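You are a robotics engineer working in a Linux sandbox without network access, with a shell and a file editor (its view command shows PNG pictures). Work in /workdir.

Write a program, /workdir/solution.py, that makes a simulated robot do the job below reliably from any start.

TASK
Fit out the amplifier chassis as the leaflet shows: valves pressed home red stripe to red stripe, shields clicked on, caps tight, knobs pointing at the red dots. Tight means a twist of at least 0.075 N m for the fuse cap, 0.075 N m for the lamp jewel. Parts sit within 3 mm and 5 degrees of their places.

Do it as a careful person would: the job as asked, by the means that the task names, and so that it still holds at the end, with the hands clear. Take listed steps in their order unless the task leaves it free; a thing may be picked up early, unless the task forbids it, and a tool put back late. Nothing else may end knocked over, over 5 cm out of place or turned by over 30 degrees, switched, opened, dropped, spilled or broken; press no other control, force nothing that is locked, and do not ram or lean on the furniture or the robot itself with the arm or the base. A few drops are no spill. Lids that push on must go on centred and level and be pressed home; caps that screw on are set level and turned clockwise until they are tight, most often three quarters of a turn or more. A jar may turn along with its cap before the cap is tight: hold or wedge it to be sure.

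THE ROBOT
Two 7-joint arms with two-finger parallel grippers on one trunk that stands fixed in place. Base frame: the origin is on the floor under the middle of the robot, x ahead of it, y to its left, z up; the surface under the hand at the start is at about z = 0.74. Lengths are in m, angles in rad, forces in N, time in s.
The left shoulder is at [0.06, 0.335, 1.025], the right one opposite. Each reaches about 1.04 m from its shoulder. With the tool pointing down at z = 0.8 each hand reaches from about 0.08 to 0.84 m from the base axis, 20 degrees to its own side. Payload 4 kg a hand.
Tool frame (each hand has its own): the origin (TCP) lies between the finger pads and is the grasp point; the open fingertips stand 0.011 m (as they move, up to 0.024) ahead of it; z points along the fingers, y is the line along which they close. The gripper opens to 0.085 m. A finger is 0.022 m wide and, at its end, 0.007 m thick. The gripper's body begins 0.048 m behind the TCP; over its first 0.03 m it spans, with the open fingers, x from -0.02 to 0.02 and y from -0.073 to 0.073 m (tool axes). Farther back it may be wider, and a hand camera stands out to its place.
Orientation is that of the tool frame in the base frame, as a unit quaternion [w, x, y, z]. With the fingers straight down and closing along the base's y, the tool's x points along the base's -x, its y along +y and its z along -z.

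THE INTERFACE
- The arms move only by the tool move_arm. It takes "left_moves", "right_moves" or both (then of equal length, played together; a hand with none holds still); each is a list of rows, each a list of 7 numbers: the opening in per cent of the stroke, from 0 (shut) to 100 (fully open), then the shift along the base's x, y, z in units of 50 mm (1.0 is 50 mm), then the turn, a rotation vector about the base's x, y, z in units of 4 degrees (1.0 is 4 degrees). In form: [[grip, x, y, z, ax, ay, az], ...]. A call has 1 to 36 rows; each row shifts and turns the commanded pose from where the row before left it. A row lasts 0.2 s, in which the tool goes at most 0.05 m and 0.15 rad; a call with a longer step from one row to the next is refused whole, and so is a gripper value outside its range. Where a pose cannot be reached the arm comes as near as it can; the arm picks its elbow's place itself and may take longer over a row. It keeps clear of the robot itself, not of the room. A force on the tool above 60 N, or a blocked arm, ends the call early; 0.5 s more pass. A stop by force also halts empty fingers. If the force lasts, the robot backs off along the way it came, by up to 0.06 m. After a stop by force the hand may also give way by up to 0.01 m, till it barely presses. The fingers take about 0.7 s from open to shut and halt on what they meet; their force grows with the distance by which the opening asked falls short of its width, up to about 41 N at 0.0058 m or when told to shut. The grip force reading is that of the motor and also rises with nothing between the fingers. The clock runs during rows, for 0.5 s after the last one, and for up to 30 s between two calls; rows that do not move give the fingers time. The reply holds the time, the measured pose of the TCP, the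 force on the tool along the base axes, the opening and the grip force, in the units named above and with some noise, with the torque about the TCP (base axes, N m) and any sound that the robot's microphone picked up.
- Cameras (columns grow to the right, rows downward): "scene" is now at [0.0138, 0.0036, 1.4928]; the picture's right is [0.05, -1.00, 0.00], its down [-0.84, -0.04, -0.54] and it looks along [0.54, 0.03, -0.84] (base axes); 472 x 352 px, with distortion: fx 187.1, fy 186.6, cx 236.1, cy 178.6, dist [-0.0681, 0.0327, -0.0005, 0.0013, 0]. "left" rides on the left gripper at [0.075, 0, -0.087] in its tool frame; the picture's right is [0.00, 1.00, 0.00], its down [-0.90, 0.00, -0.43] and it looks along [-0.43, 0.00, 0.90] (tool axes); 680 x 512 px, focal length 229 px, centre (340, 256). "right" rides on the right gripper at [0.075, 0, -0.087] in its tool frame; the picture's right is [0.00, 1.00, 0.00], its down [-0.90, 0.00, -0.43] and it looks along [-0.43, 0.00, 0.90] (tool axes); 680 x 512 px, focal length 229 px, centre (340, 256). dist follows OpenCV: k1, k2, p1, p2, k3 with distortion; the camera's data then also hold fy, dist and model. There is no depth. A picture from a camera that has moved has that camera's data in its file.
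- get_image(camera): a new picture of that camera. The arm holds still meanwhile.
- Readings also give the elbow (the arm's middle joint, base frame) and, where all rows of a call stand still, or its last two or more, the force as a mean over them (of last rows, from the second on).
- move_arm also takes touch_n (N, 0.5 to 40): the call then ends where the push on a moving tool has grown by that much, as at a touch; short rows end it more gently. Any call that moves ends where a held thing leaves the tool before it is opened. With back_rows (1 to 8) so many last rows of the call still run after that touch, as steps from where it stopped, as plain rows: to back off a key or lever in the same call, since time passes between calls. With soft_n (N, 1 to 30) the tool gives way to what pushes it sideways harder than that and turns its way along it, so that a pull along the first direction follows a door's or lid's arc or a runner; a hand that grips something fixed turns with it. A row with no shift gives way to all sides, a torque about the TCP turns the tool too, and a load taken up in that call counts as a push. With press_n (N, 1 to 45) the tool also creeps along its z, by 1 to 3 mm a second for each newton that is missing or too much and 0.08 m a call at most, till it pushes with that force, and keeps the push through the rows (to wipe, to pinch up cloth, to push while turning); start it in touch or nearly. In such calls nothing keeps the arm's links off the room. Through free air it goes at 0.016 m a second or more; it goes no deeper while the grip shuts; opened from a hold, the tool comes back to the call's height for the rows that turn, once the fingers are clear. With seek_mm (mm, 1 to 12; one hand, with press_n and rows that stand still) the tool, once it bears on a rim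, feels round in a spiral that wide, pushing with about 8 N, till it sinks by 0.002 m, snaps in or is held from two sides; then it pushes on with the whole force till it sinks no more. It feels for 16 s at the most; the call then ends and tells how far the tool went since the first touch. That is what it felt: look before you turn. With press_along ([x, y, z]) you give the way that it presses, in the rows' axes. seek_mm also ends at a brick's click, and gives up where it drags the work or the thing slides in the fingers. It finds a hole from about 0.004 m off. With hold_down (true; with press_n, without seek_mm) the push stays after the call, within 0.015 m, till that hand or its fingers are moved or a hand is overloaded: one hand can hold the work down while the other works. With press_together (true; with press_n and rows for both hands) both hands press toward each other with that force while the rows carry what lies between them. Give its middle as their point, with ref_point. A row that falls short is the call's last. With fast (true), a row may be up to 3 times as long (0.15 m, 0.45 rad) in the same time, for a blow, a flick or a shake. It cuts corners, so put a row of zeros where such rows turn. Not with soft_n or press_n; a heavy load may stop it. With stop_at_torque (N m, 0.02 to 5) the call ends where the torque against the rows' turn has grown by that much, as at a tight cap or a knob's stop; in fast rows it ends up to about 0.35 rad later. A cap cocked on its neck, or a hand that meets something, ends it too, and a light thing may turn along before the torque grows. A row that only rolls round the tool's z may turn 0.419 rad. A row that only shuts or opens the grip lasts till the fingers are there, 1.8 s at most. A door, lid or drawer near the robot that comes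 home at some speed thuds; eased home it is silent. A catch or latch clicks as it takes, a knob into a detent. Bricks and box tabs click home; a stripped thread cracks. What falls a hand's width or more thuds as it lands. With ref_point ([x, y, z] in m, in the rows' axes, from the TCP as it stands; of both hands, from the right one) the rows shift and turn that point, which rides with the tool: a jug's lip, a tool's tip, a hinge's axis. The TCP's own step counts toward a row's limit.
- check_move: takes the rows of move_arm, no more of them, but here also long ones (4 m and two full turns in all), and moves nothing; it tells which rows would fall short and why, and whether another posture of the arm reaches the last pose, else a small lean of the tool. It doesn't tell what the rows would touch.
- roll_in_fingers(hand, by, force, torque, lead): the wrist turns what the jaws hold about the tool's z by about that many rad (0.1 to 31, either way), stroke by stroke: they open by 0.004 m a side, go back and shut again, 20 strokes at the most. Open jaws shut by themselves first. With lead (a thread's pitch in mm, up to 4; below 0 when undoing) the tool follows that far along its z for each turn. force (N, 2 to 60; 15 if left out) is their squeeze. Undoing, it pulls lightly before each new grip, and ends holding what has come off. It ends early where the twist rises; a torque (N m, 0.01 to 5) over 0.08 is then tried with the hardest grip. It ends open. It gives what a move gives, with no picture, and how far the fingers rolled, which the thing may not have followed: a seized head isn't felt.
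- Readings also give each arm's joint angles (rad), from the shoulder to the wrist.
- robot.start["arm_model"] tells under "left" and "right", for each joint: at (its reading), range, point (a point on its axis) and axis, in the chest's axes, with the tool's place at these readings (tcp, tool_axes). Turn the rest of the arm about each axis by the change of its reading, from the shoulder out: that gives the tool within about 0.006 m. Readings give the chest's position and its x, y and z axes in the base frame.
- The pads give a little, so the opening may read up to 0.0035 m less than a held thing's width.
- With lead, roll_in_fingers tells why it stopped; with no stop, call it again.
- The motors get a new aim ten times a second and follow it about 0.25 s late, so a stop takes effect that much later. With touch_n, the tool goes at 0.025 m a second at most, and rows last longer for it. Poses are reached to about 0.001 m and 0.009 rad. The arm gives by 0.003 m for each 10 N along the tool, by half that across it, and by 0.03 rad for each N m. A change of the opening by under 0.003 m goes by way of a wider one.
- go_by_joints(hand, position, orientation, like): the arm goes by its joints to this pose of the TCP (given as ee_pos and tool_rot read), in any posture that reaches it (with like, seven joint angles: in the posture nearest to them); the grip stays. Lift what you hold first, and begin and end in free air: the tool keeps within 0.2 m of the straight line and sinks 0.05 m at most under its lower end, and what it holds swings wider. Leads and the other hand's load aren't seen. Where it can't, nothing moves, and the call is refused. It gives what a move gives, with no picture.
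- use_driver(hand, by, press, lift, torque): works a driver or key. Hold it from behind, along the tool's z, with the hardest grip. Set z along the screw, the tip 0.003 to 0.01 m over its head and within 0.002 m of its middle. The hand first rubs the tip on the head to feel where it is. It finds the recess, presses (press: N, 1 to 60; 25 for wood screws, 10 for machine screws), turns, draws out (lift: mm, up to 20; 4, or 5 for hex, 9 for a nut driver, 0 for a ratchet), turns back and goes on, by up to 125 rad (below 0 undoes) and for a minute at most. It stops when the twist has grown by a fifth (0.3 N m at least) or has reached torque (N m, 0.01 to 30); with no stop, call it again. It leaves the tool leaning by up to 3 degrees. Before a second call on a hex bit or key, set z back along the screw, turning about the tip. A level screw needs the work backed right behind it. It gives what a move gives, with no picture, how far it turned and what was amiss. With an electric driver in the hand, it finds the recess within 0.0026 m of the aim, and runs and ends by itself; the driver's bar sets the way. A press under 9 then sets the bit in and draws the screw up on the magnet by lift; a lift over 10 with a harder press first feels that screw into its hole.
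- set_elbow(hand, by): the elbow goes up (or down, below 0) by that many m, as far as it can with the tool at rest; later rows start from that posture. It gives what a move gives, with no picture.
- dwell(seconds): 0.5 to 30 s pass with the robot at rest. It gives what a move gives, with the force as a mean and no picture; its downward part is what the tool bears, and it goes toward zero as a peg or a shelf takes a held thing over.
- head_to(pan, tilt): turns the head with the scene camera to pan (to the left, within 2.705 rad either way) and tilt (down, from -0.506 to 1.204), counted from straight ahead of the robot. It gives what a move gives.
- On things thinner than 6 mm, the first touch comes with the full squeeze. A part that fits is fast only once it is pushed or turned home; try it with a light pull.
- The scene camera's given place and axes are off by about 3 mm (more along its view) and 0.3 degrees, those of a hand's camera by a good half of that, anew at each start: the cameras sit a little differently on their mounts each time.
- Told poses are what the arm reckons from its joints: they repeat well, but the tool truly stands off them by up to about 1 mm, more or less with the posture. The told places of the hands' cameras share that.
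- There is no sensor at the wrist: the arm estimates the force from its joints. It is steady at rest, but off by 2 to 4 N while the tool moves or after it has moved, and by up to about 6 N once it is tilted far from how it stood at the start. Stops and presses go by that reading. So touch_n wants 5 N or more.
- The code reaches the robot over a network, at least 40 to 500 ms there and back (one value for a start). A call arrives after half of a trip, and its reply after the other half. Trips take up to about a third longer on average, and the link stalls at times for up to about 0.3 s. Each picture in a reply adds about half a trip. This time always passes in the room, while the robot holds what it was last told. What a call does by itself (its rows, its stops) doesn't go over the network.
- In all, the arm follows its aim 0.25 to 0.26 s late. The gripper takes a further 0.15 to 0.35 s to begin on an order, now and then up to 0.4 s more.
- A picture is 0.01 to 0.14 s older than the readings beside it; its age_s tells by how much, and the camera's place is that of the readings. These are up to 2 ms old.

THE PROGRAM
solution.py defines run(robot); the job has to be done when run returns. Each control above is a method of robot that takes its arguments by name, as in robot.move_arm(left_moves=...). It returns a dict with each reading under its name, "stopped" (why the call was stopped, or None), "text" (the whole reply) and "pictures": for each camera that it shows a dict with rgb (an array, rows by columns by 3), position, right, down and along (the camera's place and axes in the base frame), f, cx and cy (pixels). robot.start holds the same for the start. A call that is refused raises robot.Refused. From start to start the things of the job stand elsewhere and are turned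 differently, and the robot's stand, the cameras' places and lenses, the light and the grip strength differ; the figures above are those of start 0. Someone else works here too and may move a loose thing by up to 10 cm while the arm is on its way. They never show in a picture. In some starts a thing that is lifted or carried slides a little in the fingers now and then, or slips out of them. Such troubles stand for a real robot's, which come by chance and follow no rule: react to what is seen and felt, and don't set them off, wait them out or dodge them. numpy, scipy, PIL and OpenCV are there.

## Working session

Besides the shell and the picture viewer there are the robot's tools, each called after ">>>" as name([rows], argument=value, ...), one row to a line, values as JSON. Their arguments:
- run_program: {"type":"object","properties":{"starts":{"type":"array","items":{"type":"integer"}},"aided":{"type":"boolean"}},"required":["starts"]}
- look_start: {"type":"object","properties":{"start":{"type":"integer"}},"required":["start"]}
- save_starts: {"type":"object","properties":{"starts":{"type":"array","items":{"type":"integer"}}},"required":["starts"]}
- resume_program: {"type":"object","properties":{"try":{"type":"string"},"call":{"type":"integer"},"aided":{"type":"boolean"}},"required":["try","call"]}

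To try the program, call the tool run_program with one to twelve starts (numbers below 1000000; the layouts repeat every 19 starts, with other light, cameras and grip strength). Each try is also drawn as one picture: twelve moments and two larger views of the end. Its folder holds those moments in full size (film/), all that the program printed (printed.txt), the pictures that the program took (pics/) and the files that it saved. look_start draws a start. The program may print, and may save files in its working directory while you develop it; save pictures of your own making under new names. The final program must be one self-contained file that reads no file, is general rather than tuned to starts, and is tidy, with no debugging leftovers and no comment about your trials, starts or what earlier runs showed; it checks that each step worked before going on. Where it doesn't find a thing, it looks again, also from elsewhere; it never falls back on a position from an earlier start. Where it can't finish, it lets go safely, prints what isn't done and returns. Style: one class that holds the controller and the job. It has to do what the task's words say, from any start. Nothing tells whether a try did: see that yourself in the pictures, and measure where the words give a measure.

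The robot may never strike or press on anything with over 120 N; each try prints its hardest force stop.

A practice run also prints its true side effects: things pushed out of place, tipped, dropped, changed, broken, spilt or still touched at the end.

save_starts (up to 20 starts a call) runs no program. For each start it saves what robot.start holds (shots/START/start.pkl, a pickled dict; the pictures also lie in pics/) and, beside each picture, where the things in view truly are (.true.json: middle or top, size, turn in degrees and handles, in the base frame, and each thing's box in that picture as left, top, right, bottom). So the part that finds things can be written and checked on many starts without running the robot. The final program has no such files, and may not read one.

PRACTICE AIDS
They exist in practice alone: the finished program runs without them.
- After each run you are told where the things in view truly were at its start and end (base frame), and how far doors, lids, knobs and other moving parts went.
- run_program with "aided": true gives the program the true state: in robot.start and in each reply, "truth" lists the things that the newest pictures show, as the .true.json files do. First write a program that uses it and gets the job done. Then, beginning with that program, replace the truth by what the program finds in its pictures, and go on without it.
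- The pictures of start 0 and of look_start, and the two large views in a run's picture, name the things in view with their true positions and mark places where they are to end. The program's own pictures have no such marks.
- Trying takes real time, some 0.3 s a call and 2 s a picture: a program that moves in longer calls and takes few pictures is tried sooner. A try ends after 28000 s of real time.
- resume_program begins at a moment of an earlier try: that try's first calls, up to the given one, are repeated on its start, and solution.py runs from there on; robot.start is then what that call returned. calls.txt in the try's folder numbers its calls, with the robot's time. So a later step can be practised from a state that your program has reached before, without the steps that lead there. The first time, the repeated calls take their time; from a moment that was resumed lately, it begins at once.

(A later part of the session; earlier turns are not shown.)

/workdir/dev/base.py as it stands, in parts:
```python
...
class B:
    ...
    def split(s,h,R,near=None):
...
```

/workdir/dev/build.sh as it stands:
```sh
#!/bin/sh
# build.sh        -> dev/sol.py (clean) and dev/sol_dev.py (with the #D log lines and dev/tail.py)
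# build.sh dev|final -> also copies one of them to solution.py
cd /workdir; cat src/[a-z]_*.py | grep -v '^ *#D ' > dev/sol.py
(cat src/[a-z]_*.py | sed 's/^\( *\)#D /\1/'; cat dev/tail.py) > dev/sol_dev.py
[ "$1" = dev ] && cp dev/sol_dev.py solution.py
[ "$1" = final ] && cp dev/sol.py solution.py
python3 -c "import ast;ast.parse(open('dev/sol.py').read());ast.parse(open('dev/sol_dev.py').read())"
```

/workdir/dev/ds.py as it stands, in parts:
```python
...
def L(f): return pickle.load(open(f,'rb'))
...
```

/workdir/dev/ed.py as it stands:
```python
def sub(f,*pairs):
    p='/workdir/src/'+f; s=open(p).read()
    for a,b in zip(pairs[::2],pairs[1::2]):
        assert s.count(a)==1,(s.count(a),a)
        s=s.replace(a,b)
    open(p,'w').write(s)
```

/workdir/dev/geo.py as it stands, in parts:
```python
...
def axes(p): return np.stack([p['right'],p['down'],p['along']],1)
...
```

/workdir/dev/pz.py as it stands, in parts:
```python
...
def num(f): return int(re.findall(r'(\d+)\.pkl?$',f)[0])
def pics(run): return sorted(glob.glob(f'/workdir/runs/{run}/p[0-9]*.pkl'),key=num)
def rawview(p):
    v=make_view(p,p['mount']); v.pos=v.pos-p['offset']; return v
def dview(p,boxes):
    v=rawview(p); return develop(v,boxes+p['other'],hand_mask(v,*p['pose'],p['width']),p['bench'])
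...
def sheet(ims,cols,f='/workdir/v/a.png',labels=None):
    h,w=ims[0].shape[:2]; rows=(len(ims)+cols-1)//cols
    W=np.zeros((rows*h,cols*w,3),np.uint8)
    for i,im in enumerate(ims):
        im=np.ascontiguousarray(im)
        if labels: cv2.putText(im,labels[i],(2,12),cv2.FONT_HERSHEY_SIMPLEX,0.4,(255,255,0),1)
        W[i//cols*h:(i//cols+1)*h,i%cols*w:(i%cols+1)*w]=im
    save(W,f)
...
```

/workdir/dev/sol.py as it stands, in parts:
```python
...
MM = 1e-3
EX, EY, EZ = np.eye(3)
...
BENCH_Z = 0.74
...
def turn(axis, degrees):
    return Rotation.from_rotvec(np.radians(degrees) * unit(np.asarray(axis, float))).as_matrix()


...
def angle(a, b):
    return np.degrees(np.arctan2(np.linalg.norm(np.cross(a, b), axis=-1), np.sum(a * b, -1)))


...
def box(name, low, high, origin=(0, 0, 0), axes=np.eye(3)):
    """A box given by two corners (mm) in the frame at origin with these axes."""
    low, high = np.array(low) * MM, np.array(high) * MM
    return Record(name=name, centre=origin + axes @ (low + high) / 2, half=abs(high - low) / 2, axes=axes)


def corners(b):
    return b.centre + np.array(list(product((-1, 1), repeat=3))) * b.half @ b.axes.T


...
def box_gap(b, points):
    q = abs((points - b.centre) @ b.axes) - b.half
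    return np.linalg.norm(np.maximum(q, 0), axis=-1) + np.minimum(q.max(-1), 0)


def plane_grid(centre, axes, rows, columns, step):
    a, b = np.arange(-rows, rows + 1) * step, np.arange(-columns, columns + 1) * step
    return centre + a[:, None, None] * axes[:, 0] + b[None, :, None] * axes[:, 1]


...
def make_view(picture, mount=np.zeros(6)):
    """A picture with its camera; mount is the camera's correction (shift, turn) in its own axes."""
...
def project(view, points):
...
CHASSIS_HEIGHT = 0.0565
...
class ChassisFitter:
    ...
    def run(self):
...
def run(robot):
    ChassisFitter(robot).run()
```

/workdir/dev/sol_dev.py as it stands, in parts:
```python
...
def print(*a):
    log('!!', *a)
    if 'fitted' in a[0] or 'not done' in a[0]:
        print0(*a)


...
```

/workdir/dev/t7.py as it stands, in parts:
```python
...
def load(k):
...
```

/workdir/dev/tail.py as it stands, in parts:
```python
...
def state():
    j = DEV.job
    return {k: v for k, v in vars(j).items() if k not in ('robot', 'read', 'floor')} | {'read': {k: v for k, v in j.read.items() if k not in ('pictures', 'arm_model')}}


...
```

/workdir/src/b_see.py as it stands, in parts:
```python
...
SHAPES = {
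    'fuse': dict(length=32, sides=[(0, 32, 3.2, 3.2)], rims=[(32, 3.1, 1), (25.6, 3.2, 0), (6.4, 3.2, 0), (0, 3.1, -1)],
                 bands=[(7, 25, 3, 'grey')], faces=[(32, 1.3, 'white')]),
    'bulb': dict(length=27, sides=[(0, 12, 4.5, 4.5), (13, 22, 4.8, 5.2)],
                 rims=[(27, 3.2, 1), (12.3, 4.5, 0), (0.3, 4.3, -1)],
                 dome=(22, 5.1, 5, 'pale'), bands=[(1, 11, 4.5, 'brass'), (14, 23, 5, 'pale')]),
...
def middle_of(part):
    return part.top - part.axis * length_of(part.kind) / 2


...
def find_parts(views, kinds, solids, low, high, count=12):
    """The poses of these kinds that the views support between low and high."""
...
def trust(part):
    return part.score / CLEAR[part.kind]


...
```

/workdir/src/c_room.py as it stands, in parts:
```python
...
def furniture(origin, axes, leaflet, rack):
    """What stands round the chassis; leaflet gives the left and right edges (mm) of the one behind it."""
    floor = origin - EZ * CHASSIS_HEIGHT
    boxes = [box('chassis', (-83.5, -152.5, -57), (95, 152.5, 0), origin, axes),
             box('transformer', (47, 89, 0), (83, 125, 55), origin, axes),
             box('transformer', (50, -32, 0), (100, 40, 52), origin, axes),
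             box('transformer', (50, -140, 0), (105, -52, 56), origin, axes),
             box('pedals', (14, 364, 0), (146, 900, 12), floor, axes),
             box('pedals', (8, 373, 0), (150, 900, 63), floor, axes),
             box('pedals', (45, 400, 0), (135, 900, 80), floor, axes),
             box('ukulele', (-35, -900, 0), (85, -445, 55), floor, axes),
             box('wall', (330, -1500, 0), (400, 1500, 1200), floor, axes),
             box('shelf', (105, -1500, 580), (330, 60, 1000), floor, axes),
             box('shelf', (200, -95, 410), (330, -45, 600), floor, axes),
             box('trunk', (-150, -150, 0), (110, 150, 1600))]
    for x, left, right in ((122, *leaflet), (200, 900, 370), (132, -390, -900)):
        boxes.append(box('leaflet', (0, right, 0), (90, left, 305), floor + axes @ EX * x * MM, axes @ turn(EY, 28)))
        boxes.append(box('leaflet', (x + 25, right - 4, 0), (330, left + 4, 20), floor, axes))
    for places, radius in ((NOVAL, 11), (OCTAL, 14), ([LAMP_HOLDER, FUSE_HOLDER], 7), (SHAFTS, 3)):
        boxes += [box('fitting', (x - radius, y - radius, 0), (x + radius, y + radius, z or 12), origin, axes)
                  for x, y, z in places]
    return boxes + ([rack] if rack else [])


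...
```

View /workdir/v/a.png

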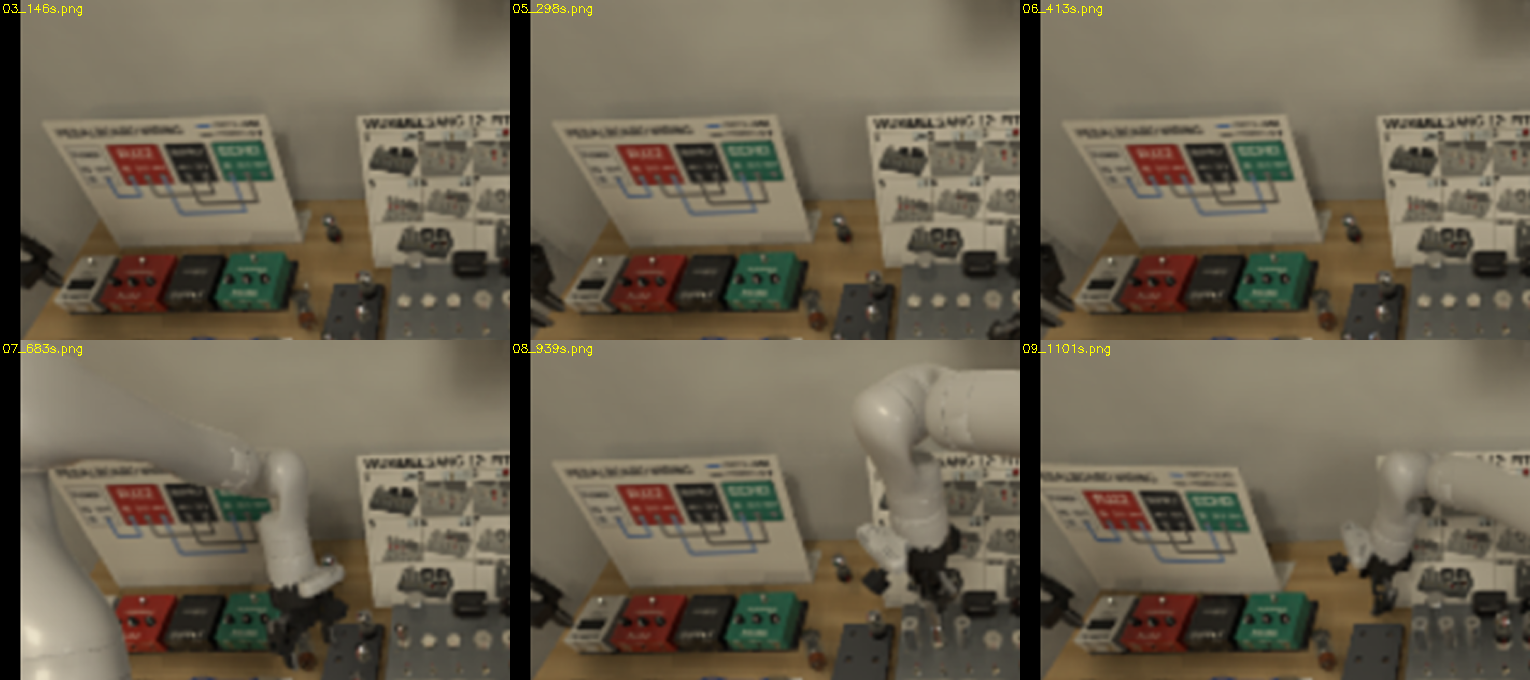

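```bash
cd /workdir/dev; export OMP_NUM_THREADS=1 OPENBLAS_NUM_THREADS=1; cat q23.py; cat > q25.py <<'EOF'
from pz import *
S=L('/workdir/runs/019_start45/grasp_574.pk'); B=S['boxes']
def wire(p):
    v=rawview(p); im=p['rgb'].copy()
    for b in B:
        if b.name in('leaflet',):
            c=corners(b)
            for i in range(8):
                for j in range(i):
                    if bin(i^j).count('1')==1:
                        P=np.linspace(c[i],c[j],200); P=P[(P-v.pos)@v.axes[:,2]>0.02]
                        for q in project(v,P):
                            if 0<=q[0]<680 and 0<=q[1]<512: cv2.circle(im,(int(q[0]),int(q[1])),1,(0,255,255),-1)
    return im
N=[n for n in map(num,pics('019_start45')) if 560<=n<=580]
F=[f for f in pics('019_start45') if num(f)<62 and L(f)['pose'][0][0]>0.55 and L(f)['pose'][0][1]>0.25]
N=[num(F[0])]+N
sheet([cv2.resize(wire(L(f'/workdir/runs/019_start45/p{n}.pkl')),(510,384)) for n in N],3,labels=list(map(str,N)))
EOF
python q25.py; grep -o '"name": "pb chart[^}]*}' ../shots/*/pics/*.true.json | head -3; python - <<'EOF'
import glob,json
seen={}
for f in glob.glob('/workdir/shots/*/pics/*.true.json'):
    d=json.load(open(f)); d=d if isinstance(d,list) else d.get('things',d)
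    for t in d:
        seen.setdefault(t['name'],[]).append(t)
print({k:len(v) for k,v in seen.items()})
EOF
```

```text
from pz import *
np.set_printoptions(precision=1,suppress=True,linewidth=250)
def wire(im,v,b,col,clip=None):
    c=corners(b)
    if clip is not None: c=np.clip(c,clip-.14,clip+.14)
    for i in range(8):
        for j in range(i):
            if bin(i^j).count('1')==1 and min((c[[i,j]]-v.pos)@v.axes[:,2])>.02: cv2.line(im,*map(tuple,np.int32(project(v,c[[i,j]])*2*16+8)),col,1,cv2.LINE_AA,4)
if __name__=='__main__':
  ims=[]
  for run,n,off in (('018_start7',303,[0,-1.5,9.7]),('018_start2',648,[.4,1.6,11.1])):
    S=L(f'../runs/{run}/grasp_{n}.pk'); pl=S['plan']; o=S['origin']; m=middle_of(pl.part); w=open_width(pl.part.kind)
    H=[placed(b,pl.pos+np.array(off)*MM,pl.axes) for b in hand_boxes(w)]; B=hand_balls(w); cen=pl.pos+np.array(off)*MM+B[:,:3]@pl.axes.T
    print(run,'origin',o,'tcp',(pl.pos-o)*1000,'rack',(S['rack'].centre-o)*1000,bearing(S['rack'].axes[:,0]),'tips',((fingertips((pl.pos+np.array(off)*MM)[None],pl.axes[None],w)[0]-o)*1000+[0,0,56.5])[[0,1,2,3,8,9,10,11]].tolist().__repr__()[:0])
    print(((fingertips((pl.pos+np.array(off)*MM)[None],pl.axes[None],w)[0]-o)*1000+[0,0,56.5])[[1,3,9,11]].ravel())
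    for t in S['boxes']+S['loose']:
        g=gap_to(t,cen)-B[:,3]
        if g.min()<.012: print('   ',getattr(t,'name',None) or t.kind,f'{g.min()*1000:.1f}','at tool',B[g.argmin(),:3]*1000)
    F=[f for f in pics(run) if num(f)<=n][-4:]
    for f in F[:3]:
        p=L(f); v=rawview(p); im=cv2.resize(v.rgb,None,fx=2,fy=2,interpolation=cv2.INTER_CUBIC)
        for b in S['boxes']:
            if b.name in('pedals','rack'): wire(im,v,b,(0,255,0),m if b.name=='pedals' else None)
        for b in H:
            if b.name=='finger': wire(im,v,b,(255,0,255))
        c=np.int32(project(v,m)*2); im=cv2.copyMakeBorder(im,300,300,300,300,cv2.BORDER_CONSTANT); ims.append(im[c[1]+70:c[1]+530,c[0]+70:c[0]+530])
    for p in [L(f) for f in F]:
        for t in p['truth']:
            if 'pedal' in t['name']: print(t['name'],(np.array(t['centre'])-o)*1000,t.get('size')); 
  sheet(ims,3)
{'fuse': 54, 'pilot bulb': 57, 'fuse cap': 57, 'lamp jewel': 57, 'small valve': 171, 'valve shield': 171, 'power valve': 114, 'rectifier valve': 57, 'amplifier knob': 174}Traceback (most recent call last):
  File "/workdir/dev/q25.py", line 2, in <module>
    S=L('/workdir/runs/019_start45/grasp_574.pk'); B=S['boxes']
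  File "/workdir/dev/ds.py", line 8, in L
    def L(f): return pickle.load(open(f,'rb'))
                     ~~~~~~~~~~~^^^^^^^^^^^^^^
AttributeError: Can't get attribute 'Refused' on <module '__main__' from '/workdir/dev/q25.py'>
```

View /workdir/v/a.png

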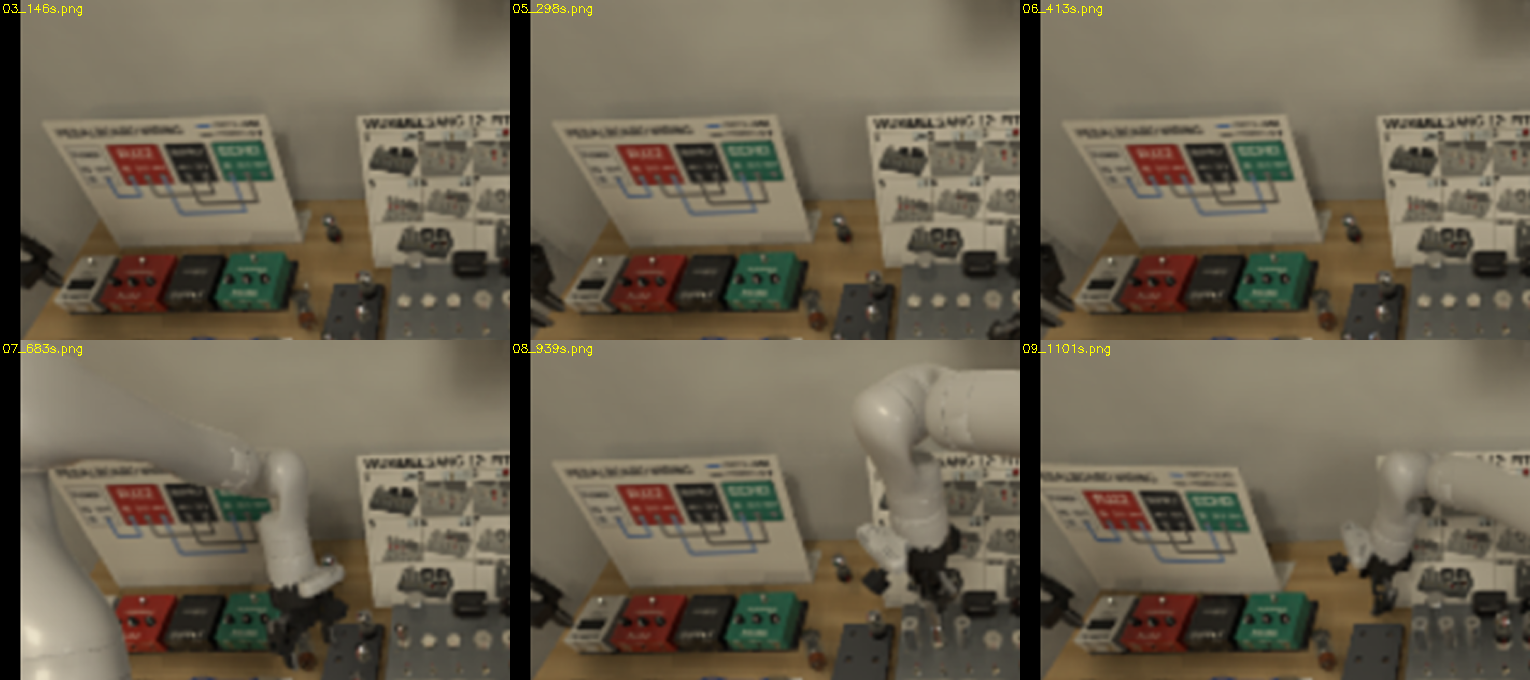

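```bash
cd /workdir/dev; export OMP_NUM_THREADS=1 OPENBLAS_NUM_THREADS=1; sed -i "s/('robot', 'read', 'floor')/('robot', 'read', 'floor', 'troubles')/" tail.py; cat >> ds.py <<'EOF'
import __main__
class Refused(Exception): pass
__main__.Refused=Refused
EOF
python q25.py
```

```text
(no output)
```

View /workdir/v/a.png

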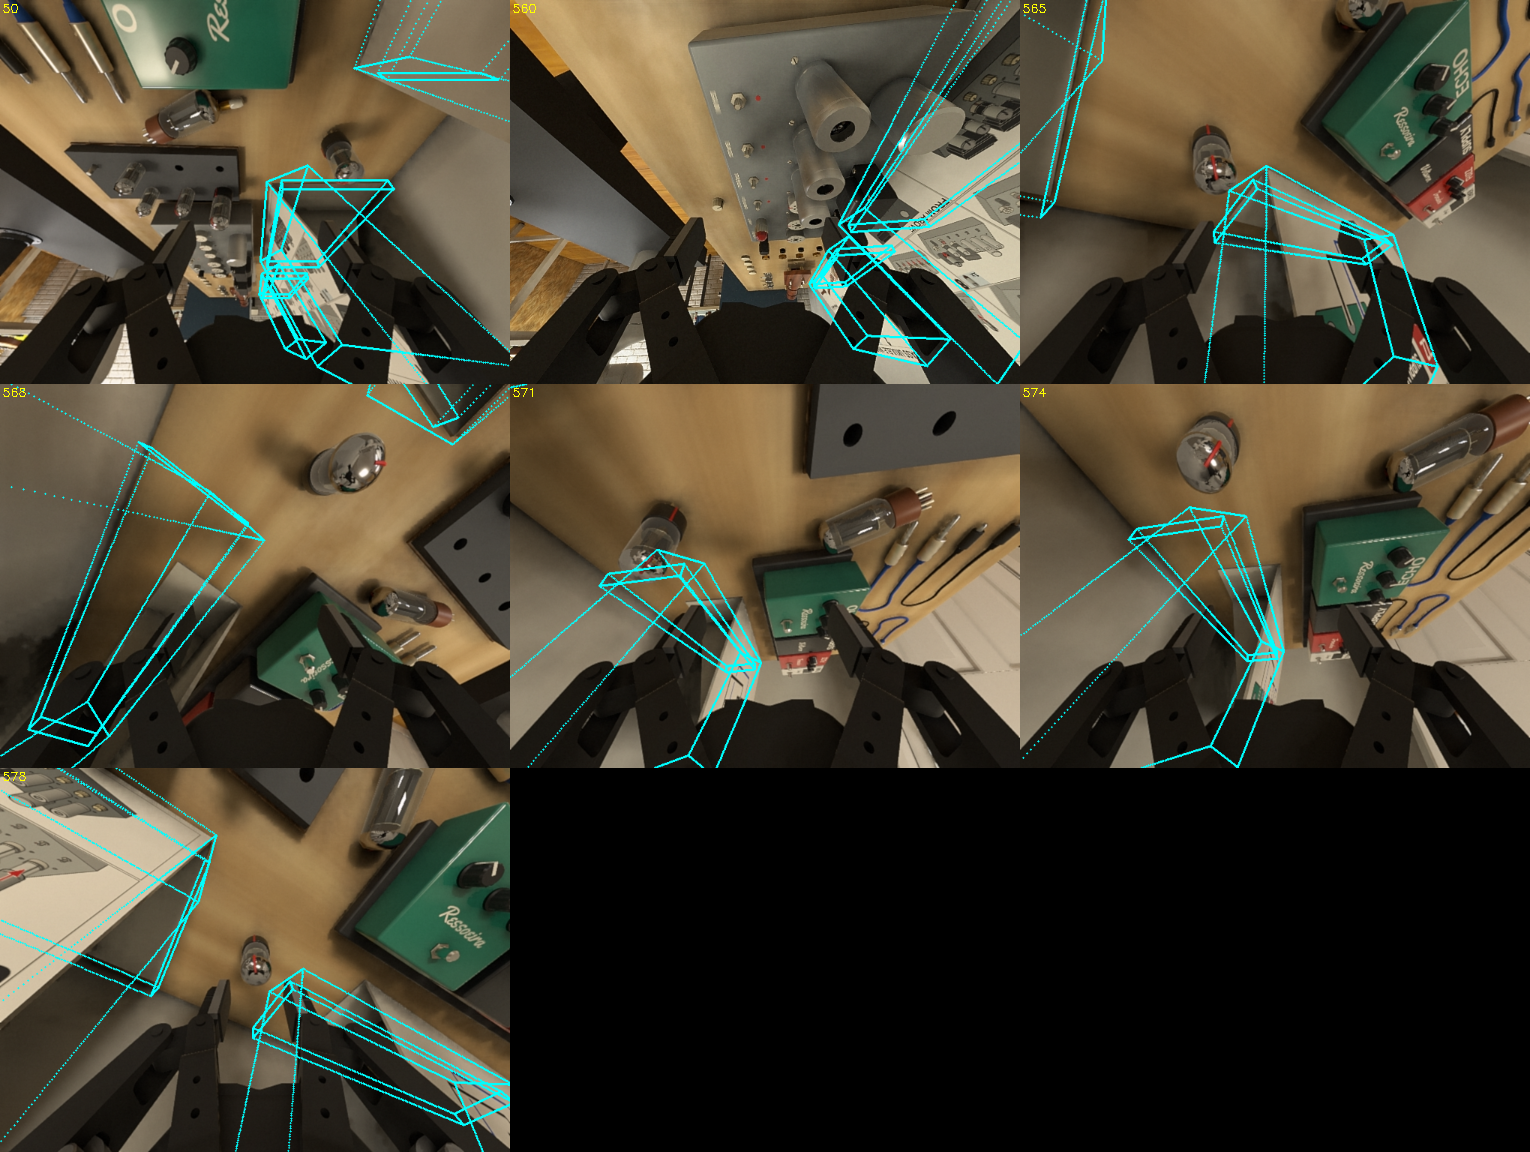

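```bash
cd /workdir/dev; export OMP_NUM_THREADS=1 OPENBLAS_NUM_THREADS=1; cat > q26.py <<'EOF'
"""rectify the plane y=const through a card's side edge, from several views"""
from pz import *
def side(run,y,n=4,upto=10**9,sgn=1):
    S=L(sorted(glob.glob(f'/workdir/runs/{run}/survey_*.pk'),key=num)[-1]); o=S['origin']-EZ*CHASSIS_HEIGHT
    c=o+[.24,y,.16]; g=plane_grid(c,np.stack([-EZ,EX],1),180,130,.001); out=[]
    for f in pics(run):
        if num(f)>upto: break
        p=L(f); v=rawview(p)
        if sgn*(c[1]-v.pos[1])<.04: continue
        tg=o+np.array([[.2,y,0],[.24,y,.12],[.28,y,.24]]); q=project(v,tg); d=(tg-v.pos)@v.axes[:,2]
        ok=((q[:,0]>0)&(q[:,0]<680)&(q[:,1]>0)&(q[:,1]<300)&(d>.02))
        if ok.sum()>=2: out.append((-ok.sum()-ok[2]+np.linalg.norm(c-v.pos),f))
    ims=[]
    for _,f in sorted(out)[:n]:
        v=rawview(L(f)); im=cv2.remap(v.rgb,np.float32(project(v,g)),None,cv2.INTER_CUBIC); im[((g-v.pos)@v.axes[:,2])<.01]=0
        for b in S['boxes']:
            if b.name=='leaflet' and b.half[2]>.1 and abs(b.centre[1]-c[1])<b.half[1]+.03:
                P=corners(b)[[0,1,5,4]]; cv2.polylines(im,[np.int32(np.c_[(P[:,0]-c[0])*1000+130,180-(P[:,2]-c[2])*1000])],True,(0,255,255),1)
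        for z in range(0,340,50): cv2.line(im,(0,340-z),(8,340-z),(255,255,0))
        for x in range(150,370,50): cv2.line(im,(x-110,352),(x-110,360),(255,255,0))
        ims.append((im,f'{run[9:]} {num(f)} y{y}'))
    return ims
if __name__=='__main__':
    I=side('019_start45',.372,3,566)+side('019_start33',.372,3)+side('019_start45',-.393,3,sgn=-1)+side('019_start35',-.393,3,sgn=-1)+side('019_start45',.204,3,sgn=-1)+side('019_start35',-.212,3,sgn=1)
    sheet([i for i,_ in I],6,labels=[l for _,l in I])
EOF
python q26.py
```

```text
(no output)
```

View /workdir/v/a.png

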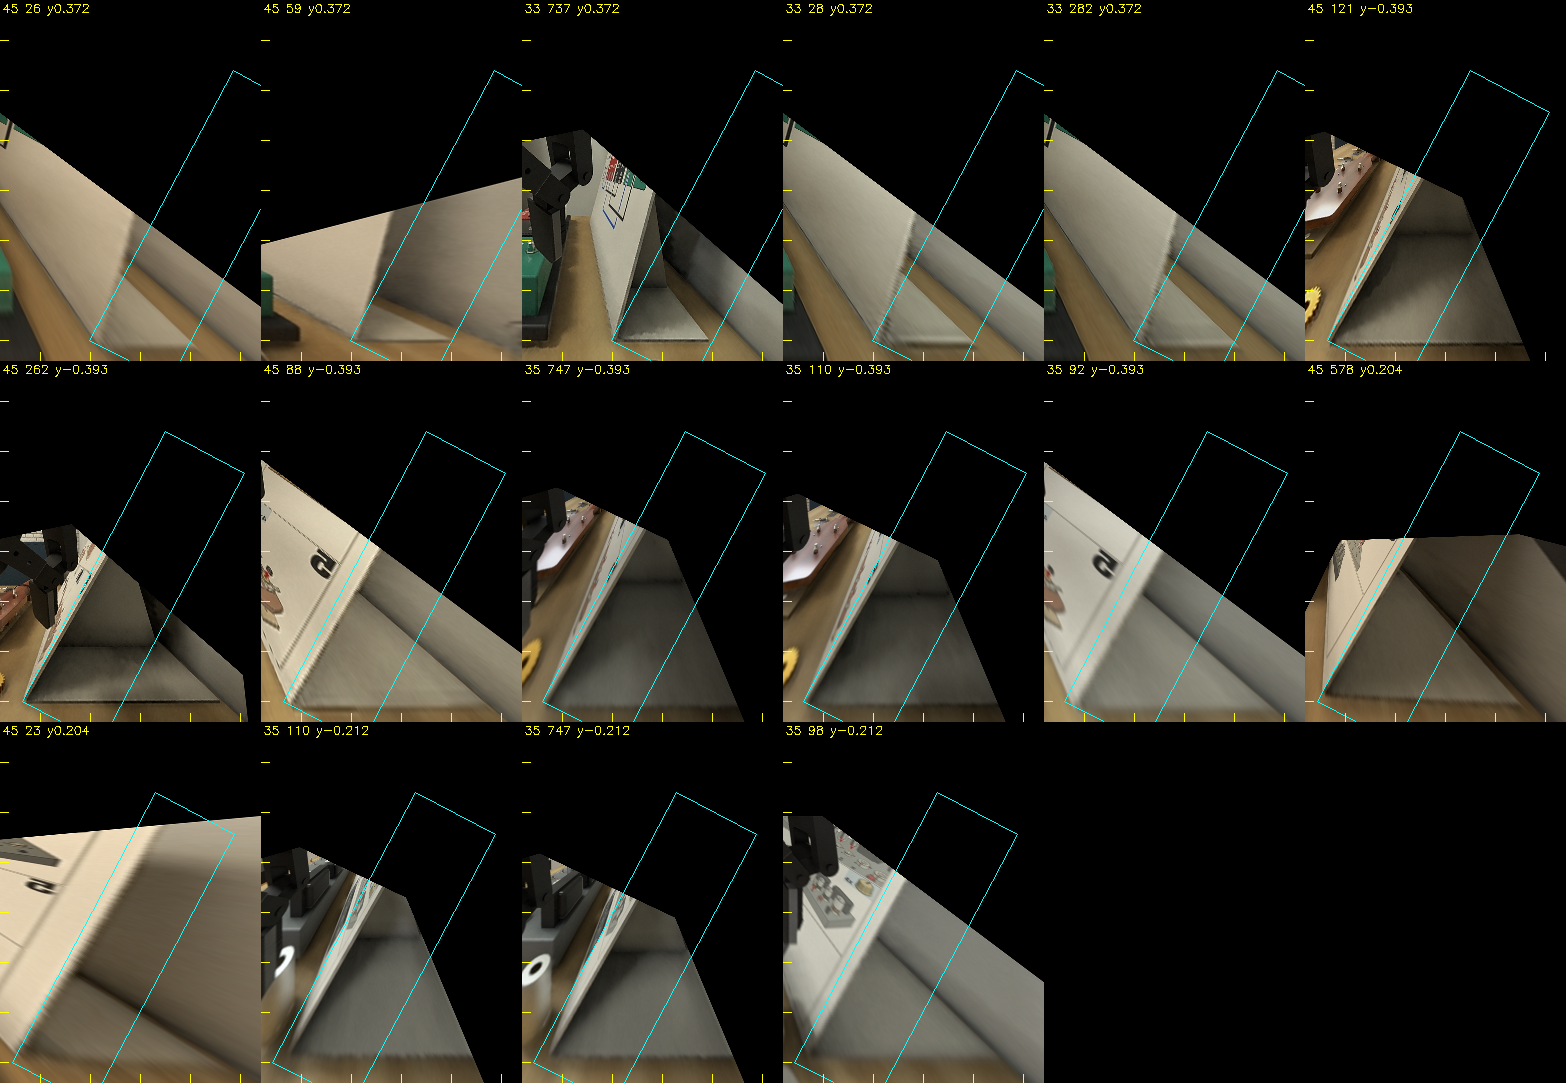

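```bash
cd /workdir/dev; export OMP_NUM_THREADS=1 OPENBLAS_NUM_THREADS=1; cat > q27.py <<'EOF'
from pz import *
ims=[];lab=[]
for k in range(19):
    o=L(f'/workdir/v/lay{k}.pk')[0]-EZ*CHASSIS_HEIGHT; v=make_view(L(f'/workdir/shots/{k}/start.pkl')['pictures']['scene'])
    row=[]
    for x,lean,yc in ((.203,15,.55),(.135,30,-.58)):
        up=turn(EY,lean)@EZ; c=o+[x,yc,0]+up*.16
        g=plane_grid(c,np.stack([-up,-EY],1),70,95,.003); im=cv2.remap(v.rgb,np.float32(project(v,g)),None,cv2.INTER_CUBIC)
        ye=.37 if yc>0 else -.39; u=int(round(95-(ye-yc)/.003)); cv2.line(im,(u,0),(u,140),(0,255,255))
        for h in (0,.305): r=int(round(70-(h-.16)/.003)); cv2.line(im,(0,r),(190,r),(0,255,255))
        row.append(im)
    ims.append(np.hstack(row)); lab.append(str(k))
sheet(ims,4,labels=lab)
EOF
python q27.py
```

```text
(no output)
```

View /workdir/v/a.png

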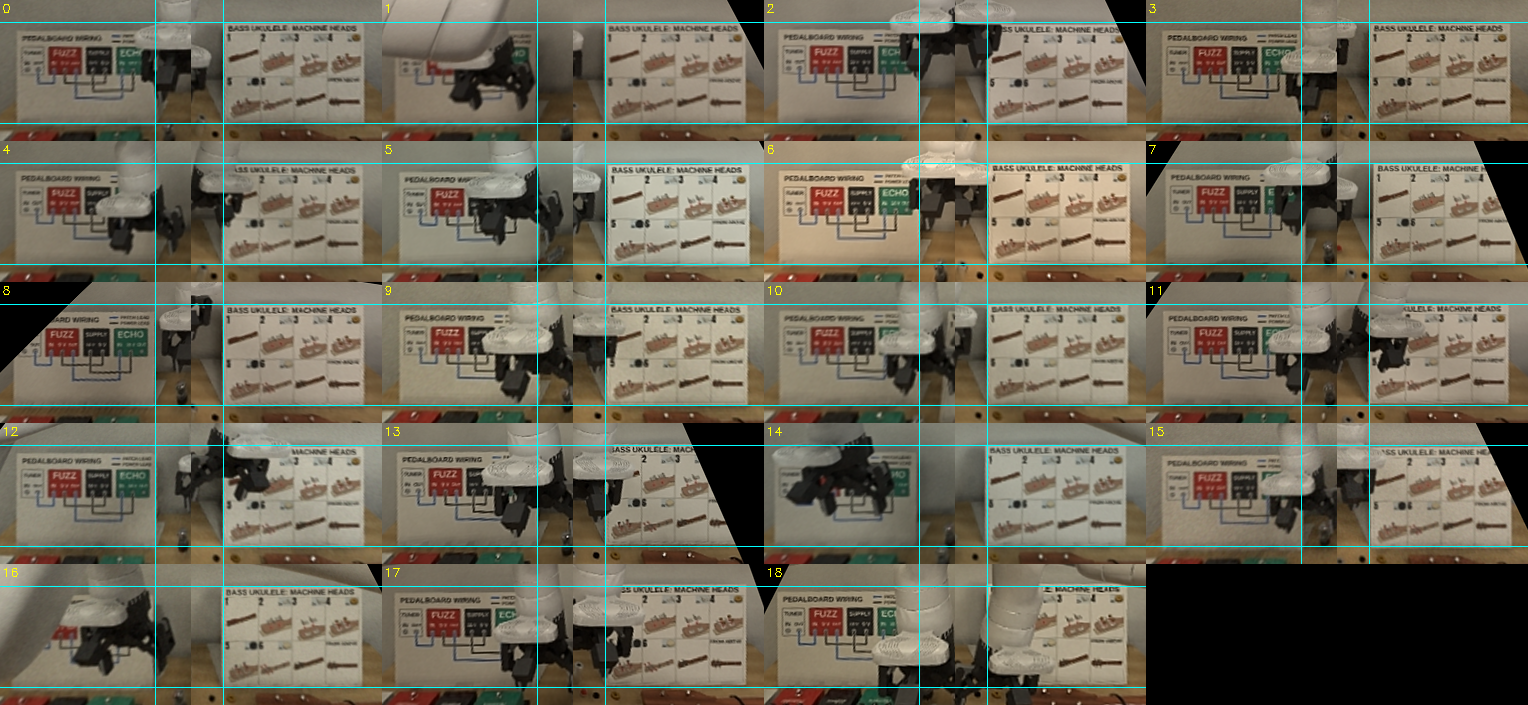

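```bash
cd /workdir/dev; export OMP_NUM_THREADS=1 OPENBLAS_NUM_THREADS=1; cat > e1.py <<'EOF'
from ed import sub
sub('c_room.py',
"""    for x, left, right in ((122, *leaflet), (200, 900, 370), (132, -390, -900)):
        boxes.append(box('leaflet', (0, right, 0), (90, left, 305), floor + axes @ EX * x * MM, axes @ turn(EY, 28)))
""", """    for x, lean, left, right in ((122, 28, *leaflet), (198, 14, 900, 366), (132, 28, -390, -900)):
        boxes.append(box('leaflet', (0, right, 0), (90, left, 305), floor + axes @ EX * x * MM, axes @ turn(EY, lean)))
""")
EOF
python e1.py; cd ..; sh dev/build.sh dev; cd dev; cat > q28.py <<'EOF'
"""candidates near the amp leaflet, unfiltered, in the surveys of real runs"""
from pz import *
def one(a):
    run,i=a; F=sorted(glob.glob(f'/workdir/runs/{run}/survey_*.pk'),key=num); S=L(F[i]); o=S['origin']; side=1 if i%2==0 else -1
    P=[f for f in pics(run) if num(f)<=num(F[i])][-14:]; V=[dview(L(f),S['boxes']) for f in P]
    low=o[:2]+[-.22,min(-side*.01,side*.4)]; high=low+[.51,.41]
    found=find_parts(V,list(SHAPES),S['boxes'],[*low,BENCH_Z+.003],[*high,BENCH_Z+.105],8); lf=[b for b in S['boxes'] if b.name=='leaflet'][0]; out=[]
    for p in found:
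        m=(middle_of(p)-o)*1000
        if trust(p)>.5 and (m[0]>60 and abs(m[1])<150 or m[0]>95 and abs(m[1])<240): out.append(f'{p.kind}{np.int32(m)} t{angle(p.axis,EZ):.0f} {trust(p):.2f} gap {box_gap(lf,middle_of(p))*1000:.0f}')
    return f'{run} {i} '+'; '.join(out)
from multiprocessing import Pool
runs=sorted({f.split('/')[3] for f in glob.glob('/workdir/runs/01[89]_*/survey_*.pk')})
for r in Pool(2).imap(one,[(r,i) for r in runs for i in (0,1)]+[('019_start35',3),('019_start35',5)]): print(r,flush=True)
EOF
time python q28.py; sed -n '/^def find_parts/,/^def /p;/^def settle/,/^def /p;/^def trust/,/^def /p;/^def set_depth/,/^def /p' ../src/b_see.py
```

```text
018_start1 0 shield[127  -2  51] t29 0.59 gap 46; small valve[264 208 -25] t90 0.62 gap 21; thumb nut[306 168 -27] t42 0.53 gap 59
018_start1 1 shield[  96 -239  -23] t0 0.99 gap 47; small valve[ 286 -191   -3] t43 0.53 gap 31; power valve[140 -61  12] t32 0.56 gap 16; power valve[ 115 -115  -40] t90 0.58 gap 13; power valve[115 -88 -40] t90 0.58 gap 13; thumb nut[ 103 -140  -47] t90 0.55 gap 20
018_start11 0 fuse[75 76 13] t59 0.51 gap 74; small valve[256 207 -25] t90 0.61 gap 14; power valve[113   2 -40] t90 0.52 gap 14
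018_start11 1 small valve[125 -48  31] t22 0.72 gap 39; small valve[125 -50  36] t28 0.71 gap 41; small valve[124 -57  37] t24 0.68 gap 42; small valve[124 -24  31] t37 0.60 gap 39; small valve[124 -63  42] t16 0.66 gap 45; small valve[125 -36  40] t72 0.55 gap 43; small valve[124 -56  38] t22 0.68 gap 42; small valve[124 -56  38] t22 0.68 gap 42; power valve[133  -7  21] t38 0.76 gap 26; power valve[ 104 -188  -21] t32 0.65 gap 32; power valve[127  -2  13] t45 0.66 gap 28; power valve[ 143 -127   17] t154 0.54 gap 16; rectifier[123  -3   7] t34 0.71 gap 29; rectifier[123 -17  10] t24 0.57 gap 30
018_start16 0 shield[145  -3  33] t2 0.53 gap 22; thumb nut[305 172 -27] t42 0.53 gap 59
018_start16 1 shield[ 105 -193  -23] t0 0.87 gap 31; small valve[125 -49  35] t26 0.69 gap 41; small valve[125 -44  32] t132 0.57 gap 38; small valve[ 289 -192    0] t43 0.53 gap 31; small valve[125 -52  38] t22 0.72 gap 41; power valve[124 -27  23] t35 0.77 gap 35; power valve[133  -5  20] t39 0.74 gap 26; power valve[ 111 -160   -7] t70 0.52 gap 32; rectifier[128  -9  20] t47 0.95 gap 30; rectifier[129 -19  28] t59 0.84 gap 33
018_start2 0 small valve[228 238 -27] t0 0.54 gap 29; small valve[226 233   6] t42 0.52 gap 23; rectifier[258 231  -8] t66 0.53 gap 23; thumb nut[115 215 -47] t90 0.51 gap 12
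018_start2 1 shield[ 291 -208   -3] t55 0.51 gap 34; small valve[125 -48  33] t30 0.74 gap 39; small valve[ 292 -195  -10] t44 0.55 gap 39; small valve[125 -56  35] t19 0.68 gap 40; small valve[ 287 -199    0] t43 0.52 gap 30; power valve[123 -34  26] t36 0.73 gap 38; power valve[135  -8  16] t25 0.61 gap 22; rectifier[129   0  15] t33 0.82 gap 27; rectifier[131 -13  25] t57 0.78 gap 31
018_start24 0 fuse[126  73 -42] t96 0.57 gap 2; fuse[131  65 -23] t13 0.59 gap 7; fuse cap[107  45 -22] t99 0.54 gap 29; small valve[138 -19  12] t118 0.65 gap 18; power valve[109  90 -40] t90 0.56 gap 18; power valve[113  14 -23] t93 0.51 gap 23; power valve[110 128 -40] t90 0.53 gap 18; thumb nut[102  63 -25] t98 0.57 gap 31; thumb nut[102 126 -29] t100 0.54 gap 30
018_start24 1 fuse cap[ 106 -142  -47] t90 0.54 gap 18; small valve[ 146 -131   12] t89 0.73 gap 11; small valve[115 -53  40] t34 0.68 gap 51; small valve[ 137 -130   -1] t94 0.66 gap 13; small valve[117 -52  41] t16 0.66 gap 50; small valve[ 290 -187  -14] t59 0.51 gap 39; power valve[ 191 -238  -19] t39 0.59 gap 33; power valve[ 133 -142    2] t143 0.55 gap 18; thumb nut[ 105 -137  -27] t104 0.55 gap 29
018_start7 0 small valve[254 206 -25] t90 0.57 gap 13; power valve[136 -29   1] t37 0.60 gap 15
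018_start7 1 small valve[122 -45  31] t27 0.70 gap 41; small valve[ 290 -194  -15] t51 0.56 gap 40; small valve[ 129 -149  -21] t93 0.53 gap 10; small valve[ 288 -197    2] t39 0.52 gap 29; small valve[141  12  26] t54 0.50 gap 22; power valve[123 -22  24] t34 0.73 gap 37; rectifier[130  -5  25] t61 0.82 gap 31; rectifier[120 -10   6] t33 0.72 gap 31
019_start33 0 power valve[292 182  -2] t44 0.50 gap 35; thumb nut[101  72 -47] t90 0.51 gap 22; thumb nut[100 142 -47] t90 0.52 gap 23
019_start33 1 shield[  98 -189  -23] t0 1.00 gap 36; small valve[126 -49  35] t130 0.61 gap 39; small valve[ 289 -184    0] t39 0.54 gap 31; small valve[ 295 -184  -10] t41 0.52 gap 41; small valve[131 -22  18] t112 0.53 gap 27; small valve[125 -50  33] t25 0.71 gap 39; small valve[ 294 -184  -25] t90 0.56 gap 48; power valve[ 107 -175  -20] t35 0.75 gap 29; rectifier[146  32  37] t102 0.66 gap 23
019_start34 0 small valve[262 220 -25] t90 0.55 gap 20
019_start34 1 fuse cap[ 150 -142   21] t38 0.53 gap 11; small valve[118 -42  43] t40 0.62 gap 50; small valve[121 -52  45] t97 0.77 gap 49; small valve[ 128 -130  -18] t95 0.57 gap 12; small valve[120 -54  44] t17 0.66 gap 49; small valve[ 293 -174  -15] t45 0.54 gap 42; small valve[120 -17  29] t45 0.52 gap 42; power valve[123  -5  24] t43 0.78 gap 36; power valve[131  -8  21] t22 0.53 gap 28; power valve[ 137 -137    7] t145 0.51 gap 16; power valve[131 -13  15] t7 0.55 gap 26; rectifier[129   6  23] t54 0.96 gap 31; rectifier[119  -5  20] t46 0.93 gap 38; thumb nut[ 133 -130  -26] t70 0.50 gap 3
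019_start35 0 small valve[150 -14  19] t37 0.72 gap 11; small valve[143 -15  15] t2 0.59 gap 15; thumb nut[100 108 -38] t99 0.60 gap 27
019_start35 1 shield[ 105 -193  -23] t0 0.89 gap 30; small valve[ 103 -176    0] t60 0.56 gap 43; small valve[124 -20  28] t36 0.55 gap 38; small valve[ 106 -161   -3] t84 0.53 gap 39; small valve[ 138 -114    7] t28 0.51 gap 15; power valve[132  -7  20] t55 0.90 gap 26; power valve[ 111 -138  -23] t70 0.51 gap 24; power valve[ 104 -193  -15] t0 0.53 gap 34; rectifier[130  -2  18] t47 0.99 gap 28
019_start38 0 bulb[119 194 -51] t90 0.55 gap 5; fuse cap[104 142 -47] t90 0.57 gap 19; fuse cap[107 147 -47] t0 0.52 gap 17; shield[162  32  73] t169 0.53 gap 25; small valve[129 140  -6] t141 0.51 gap 17; power valve[112  71 -40] t90 0.53 gap 16; power valve[111  -6 -40] t90 0.54 gap 17; thumb nut[101  96 -30] t97 0.58 gap 30; thumb nut[102  55 -26] t99 0.52 gap 31; thumb nut[291 191 -26] t141 0.52 gap 45
019_start38 1 fuse cap[ 116 -111  -45] t113 0.59 gap 10; small valve[ 295 -183  -12] t39 0.57 gap 42; small valve[ 287 -192    5] t43 0.55 gap 27; power valve[120   0  28] t59 0.69 gap 41; power valve[ 127 -134  -11] t88 0.55 gap 16; rectifier[124   4  22] t61 0.81 gap 35; thumb nut[ 119 -109  -41] t113 0.57 gap 9; thumb nut[ 100 -137   -5] t75 0.53 gap 43
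019_start40 0 bulb[168  26  45] t109 0.55 gap 7; power valve[251 236 -19] t81 0.50 gap 25
019_start40 1 power valve[  95 -173  -20] t29 0.79 gap 40
019_start44 0 small valve[253 206 -25] t90 0.60 gap 12; small valve[93 87 29] t0 0.62 gap 66; thumb nut[101  61 -47] t90 0.55 gap 22
019_start44 1 shield[  98 -211  -23] t0 0.89 gap 36; shield[ 294 -202   -8] t55 0.52 gap 40; small valve[124 -50  32] t20 0.73 gap 39; small valve[ 292 -187  -20] t62 0.55 gap 43; small valve[124 -50  32] t18 0.74 gap 39; small valve[123 -20  28] t41 0.55 gap 38; small valve[ 131 -141  -17] t87 0.52 gap 10; small valve[ 287 -196   -2] t41 0.51 gap 31; power valve[133   0  19] t53 0.84 gap 25; power valve[120 -33  22] t34 0.74 gap 39; power valve[114 -85 -40] t90 0.61 gap 14; rectifier[126  -8  17] t42 0.87 gap 30; rectifier[130 -11  25] t61 0.80 gap 30; rectifier[122   6   7] t50 0.81 gap 30
019_start45 0 
019_start45 1 small valve[ 128 -152  -14] t105 0.55 gap 14; small valve[ 289 -199  -12] t45 0.55 gap 37; power valve[136   7  20] t55 0.85 gap 23; power valve[ 101 -193  -21] t33 0.66 gap 34; rectifier[134  16  15] t56 0.90 gap 23; rectifier[120 -20  17] t36 0.90 gap 36
019_start47 0 small valve[137 -13  15] t25 0.64 gap 20; power valve[127 -17  11] t40 0.50 gap 27; power valve[111  90 -40] t90 0.54 gap 17
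019_start47 1 small valve[ 291 -209  -14] t64 0.56 gap 40; small valve[ 287 -213    0] t47 0.54 gap 30; power valve[130  -9  17] t39 0.77 gap 28; power valve[132  -7  19] t12 0.53 gap 27
019_start35 3 shield[ 105 -193  -23] t0 0.92 gap 30; shield[ 300 -212  -10] t65 0.51 gap 46; small valve[138  15  14] t24 0.72 gap 19; small valve[149  17  29] t87 0.59 gap 16; small valve[117 -94  51] t38 0.59 gap 55; small valve[143  31  13] t142 0.59 gap 14; small valve[ 288 -193  -17] t61 0.55 gap 39; small valve[ 289 -190    2] t43 0.54 gap 31; small valve[151  14  31] t5 0.51 gap 15; small valve[116 -95  47] t9 0.54 gap 53; power valve[137  18   9] t34 0.86 gap 18; power valve[ 105 -191  -15] t0 0.60 gap 34; power valve[ 105 -191  -15] t0 0.60 gap 34; rectifier[128 -13   7] t44 0.61 gap 24; rectifier[131  28  11] t63 0.54 gap 24
019_start35 5 fuse[157   4  19] t22 0.52 gap 4; fuse[157   4  19] t22 0.52 gap 4; small valve[ 287 -195    0] t40 0.55 gap 30; power valve[142  30  14] t46 0.52 gap 16; power valve[ 105 -191  -15] t0 0.53 gap 34; rectifier[129  -4   7] t47 0.54 gap 24
def set_depth(view, boxes):
    """Note for each pixel how far (mm) it can see among these boxes; returns where it looks at the bench."""
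    rows, columns = view.rgb.shape[:2]
    u, v = np.meshgrid(np.arange(0.5, columns, 2), np.arange(0.5, rows, 2))
    rays = np.stack([(u - view.c[0]) / view.f[0], (v - view.c[1]) / view.f[1], np.ones_like(u)], -1) @ view.axes.T
    rays = rays.astype(np.float32)
    floor = np.minimum((BENCH_Z - view.pos[2]) / np.minimum(rays[..., 2], -1e-6), 2).astype(np.float32)
    depth = floor.copy()
    for b in boxes:
        ahead = (corners(b) - view.pos) @ view.axes[:, 2]
        if ahead.max() < 0:
            continue
        window = np.s_[:, :]
        if ahead.min() > 0.01:
            outline = np.maximum(project(view, corners(b)) / 2, 0).astype(int)
            (u0, v0), (u1, v1) = outline.min(0), outline.max(0) + 2
            window = np.s_[v0:v1, u0:u1]
        start, near, far = (view.pos - b.centre) @ b.axes, 0, 9
        for k in range(3):
            step = 1 / (rays[window] @ b.axes[:, k].astype(np.float32) + 1e-9)
            middle, half = -float(start[k]) * step, float(b.half[k]) * abs(step)
            near, far = np.maximum(near, middle - half), np.minimum(far, middle + half)
        depth[window] = np.where(near < far, np.minimum(depth[window], near), depth[window])
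    view.depth = (cv2.resize(depth, (columns, rows)) * 1000 * ~view.hidden).astype(np.uint16)
    return (cv2.resize(np.uint8((depth == floor) & (floor < 0.6)), (columns, rows)) > 0) & ~view.hidden


def hand_mask(view, tcp, axes, width):
def settle(views, part, solids):
    """Fit the part as leaning freely, and as standing or lying on what is under it, which is likelier."""
    kind, half = part.kind, length_of(part.kind) / 2
    ends = (1, -1) if part.axis[2] < 0.75 else (1,)
    free = max((polish(views, kind, middle_of(part), end * part.axis, solids, 'free') for end in ends),
               key=lambda p: appeal(views, p))
    middle, rests = middle_of(free), []
    levels = [BENCH_Z] + [b.centre[2] + b.half[2] for b in solids
                          if b.axes[2, 2] > 0.99 and box_gap(b, np.array([*middle[:2], b.centre[2]])) < 0.003]
    if free.axis[2] > 0.75:
        if kind in IN_RACK and any(b.name == 'rack' and box_gap(b, free.top - 1.8 * half * EZ) < 0.01 for b in solids):
            levels.append(BENCH_Z + IN_RACK[kind] * MM)
        rests += [([*free.top[:2], z + half], EZ, 'slide', 0.1) for z in levels]
    if free.axis[2] < -0.75:
        rests += [([*middle[:2], z + half], axis, 'slide', bonus) for z in levels for axis, bonus in ((-EZ, 0.05), (EZ, 0.1))]
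    if abs(free.axis[2]) < 0.6:
        rests += [([*middle[:2], z + radius_of(kind)], unit(free.axis * [end, end, 0]), 'swivel', 0.08)
                  for z in levels for end in (1, -1)]
    fits = [free]
    for start, axis, freedom, bonus in rests:
        if abs(start[2] - middle[2]) < 0.008:
            fits.append(polish(views, kind, np.array(start), axis, solids, freedom))
            fits[-1].score += bonus
    free.score -= 0.12 * (half < 0.02)
    return max(fits, key=lambda p: appeal(views, p))


def best_views(views, point, count):
def find_parts(views, kinds, solids, low, high, count=12):
    """The poses of these kinds that the views support between low and high."""
    cues = cue_points(views, {c[:2] for kind in kinds for c in CUES[kind]}, solids, np.array(low), high, 2 * count)
    found = []
    for kind in kinds:
        guesses = []
        for material, size, depths in CUES[kind]:
            axes = np.tile(DIRECTIONS, (len(depths), 1))
            for point in cues[material, size]:
                near = best_views(views, point, 7)
                tops = point + axes * np.repeat(depths, len(DIRECTIONS))[:, None] * MM
                sunk = np.maximum(BENCH_Z - lowest(kind, tops, axes), 0)
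                tops[:, 2] += sunk
                able = np.flatnonzero(sunk < 0.012)
                if len(near) < 2 or not len(able):
                    continue
                score = merit(near[:5], kind, tops[able], axes[able], [b for b in solids if box_gap(b, point) < 0.1], True)
                for group in (abs(axes[able, 2]) > 0.99, abs(axes[able, 2]) < 0.99):
                    k = np.where(group, score, -9).argmax()
                    if group[k] and score[k] > 0.3:
                        guesses.append((score[k], near, Record(kind=kind, top=tops[able[k]], axis=axes[able[k]])))
        fits = []
        for _, near, guess in sorted(guesses, key=lambda g: -g[0])[:2 * count]:
            fit = polish(near, kind, middle_of(guess), guess.axis, solids, 'free' if abs(guess.axis[2]) < 0.99 else 'shift', (3, 1.5))
            fits.append((fit, near))
        kept = []
        for fit, near in sorted(fits, key=lambda f: -f[0].score):
            if len(kept) < count and fit.score > 0.5 and not any(
                    np.linalg.norm(fit.top - p.top) < 0.006 and angle(fit.axis, p.axis) < 25 for p in kept):
                kept.append(settle(near, fit, solids))
        found += kept
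    return found


def strongest(parts):
def trust(part):
    return part.score / CLEAR[part.kind]


def overlap(a, b):
real	1m42.616s
user	3m19.304s
sys	0m1.030s
```

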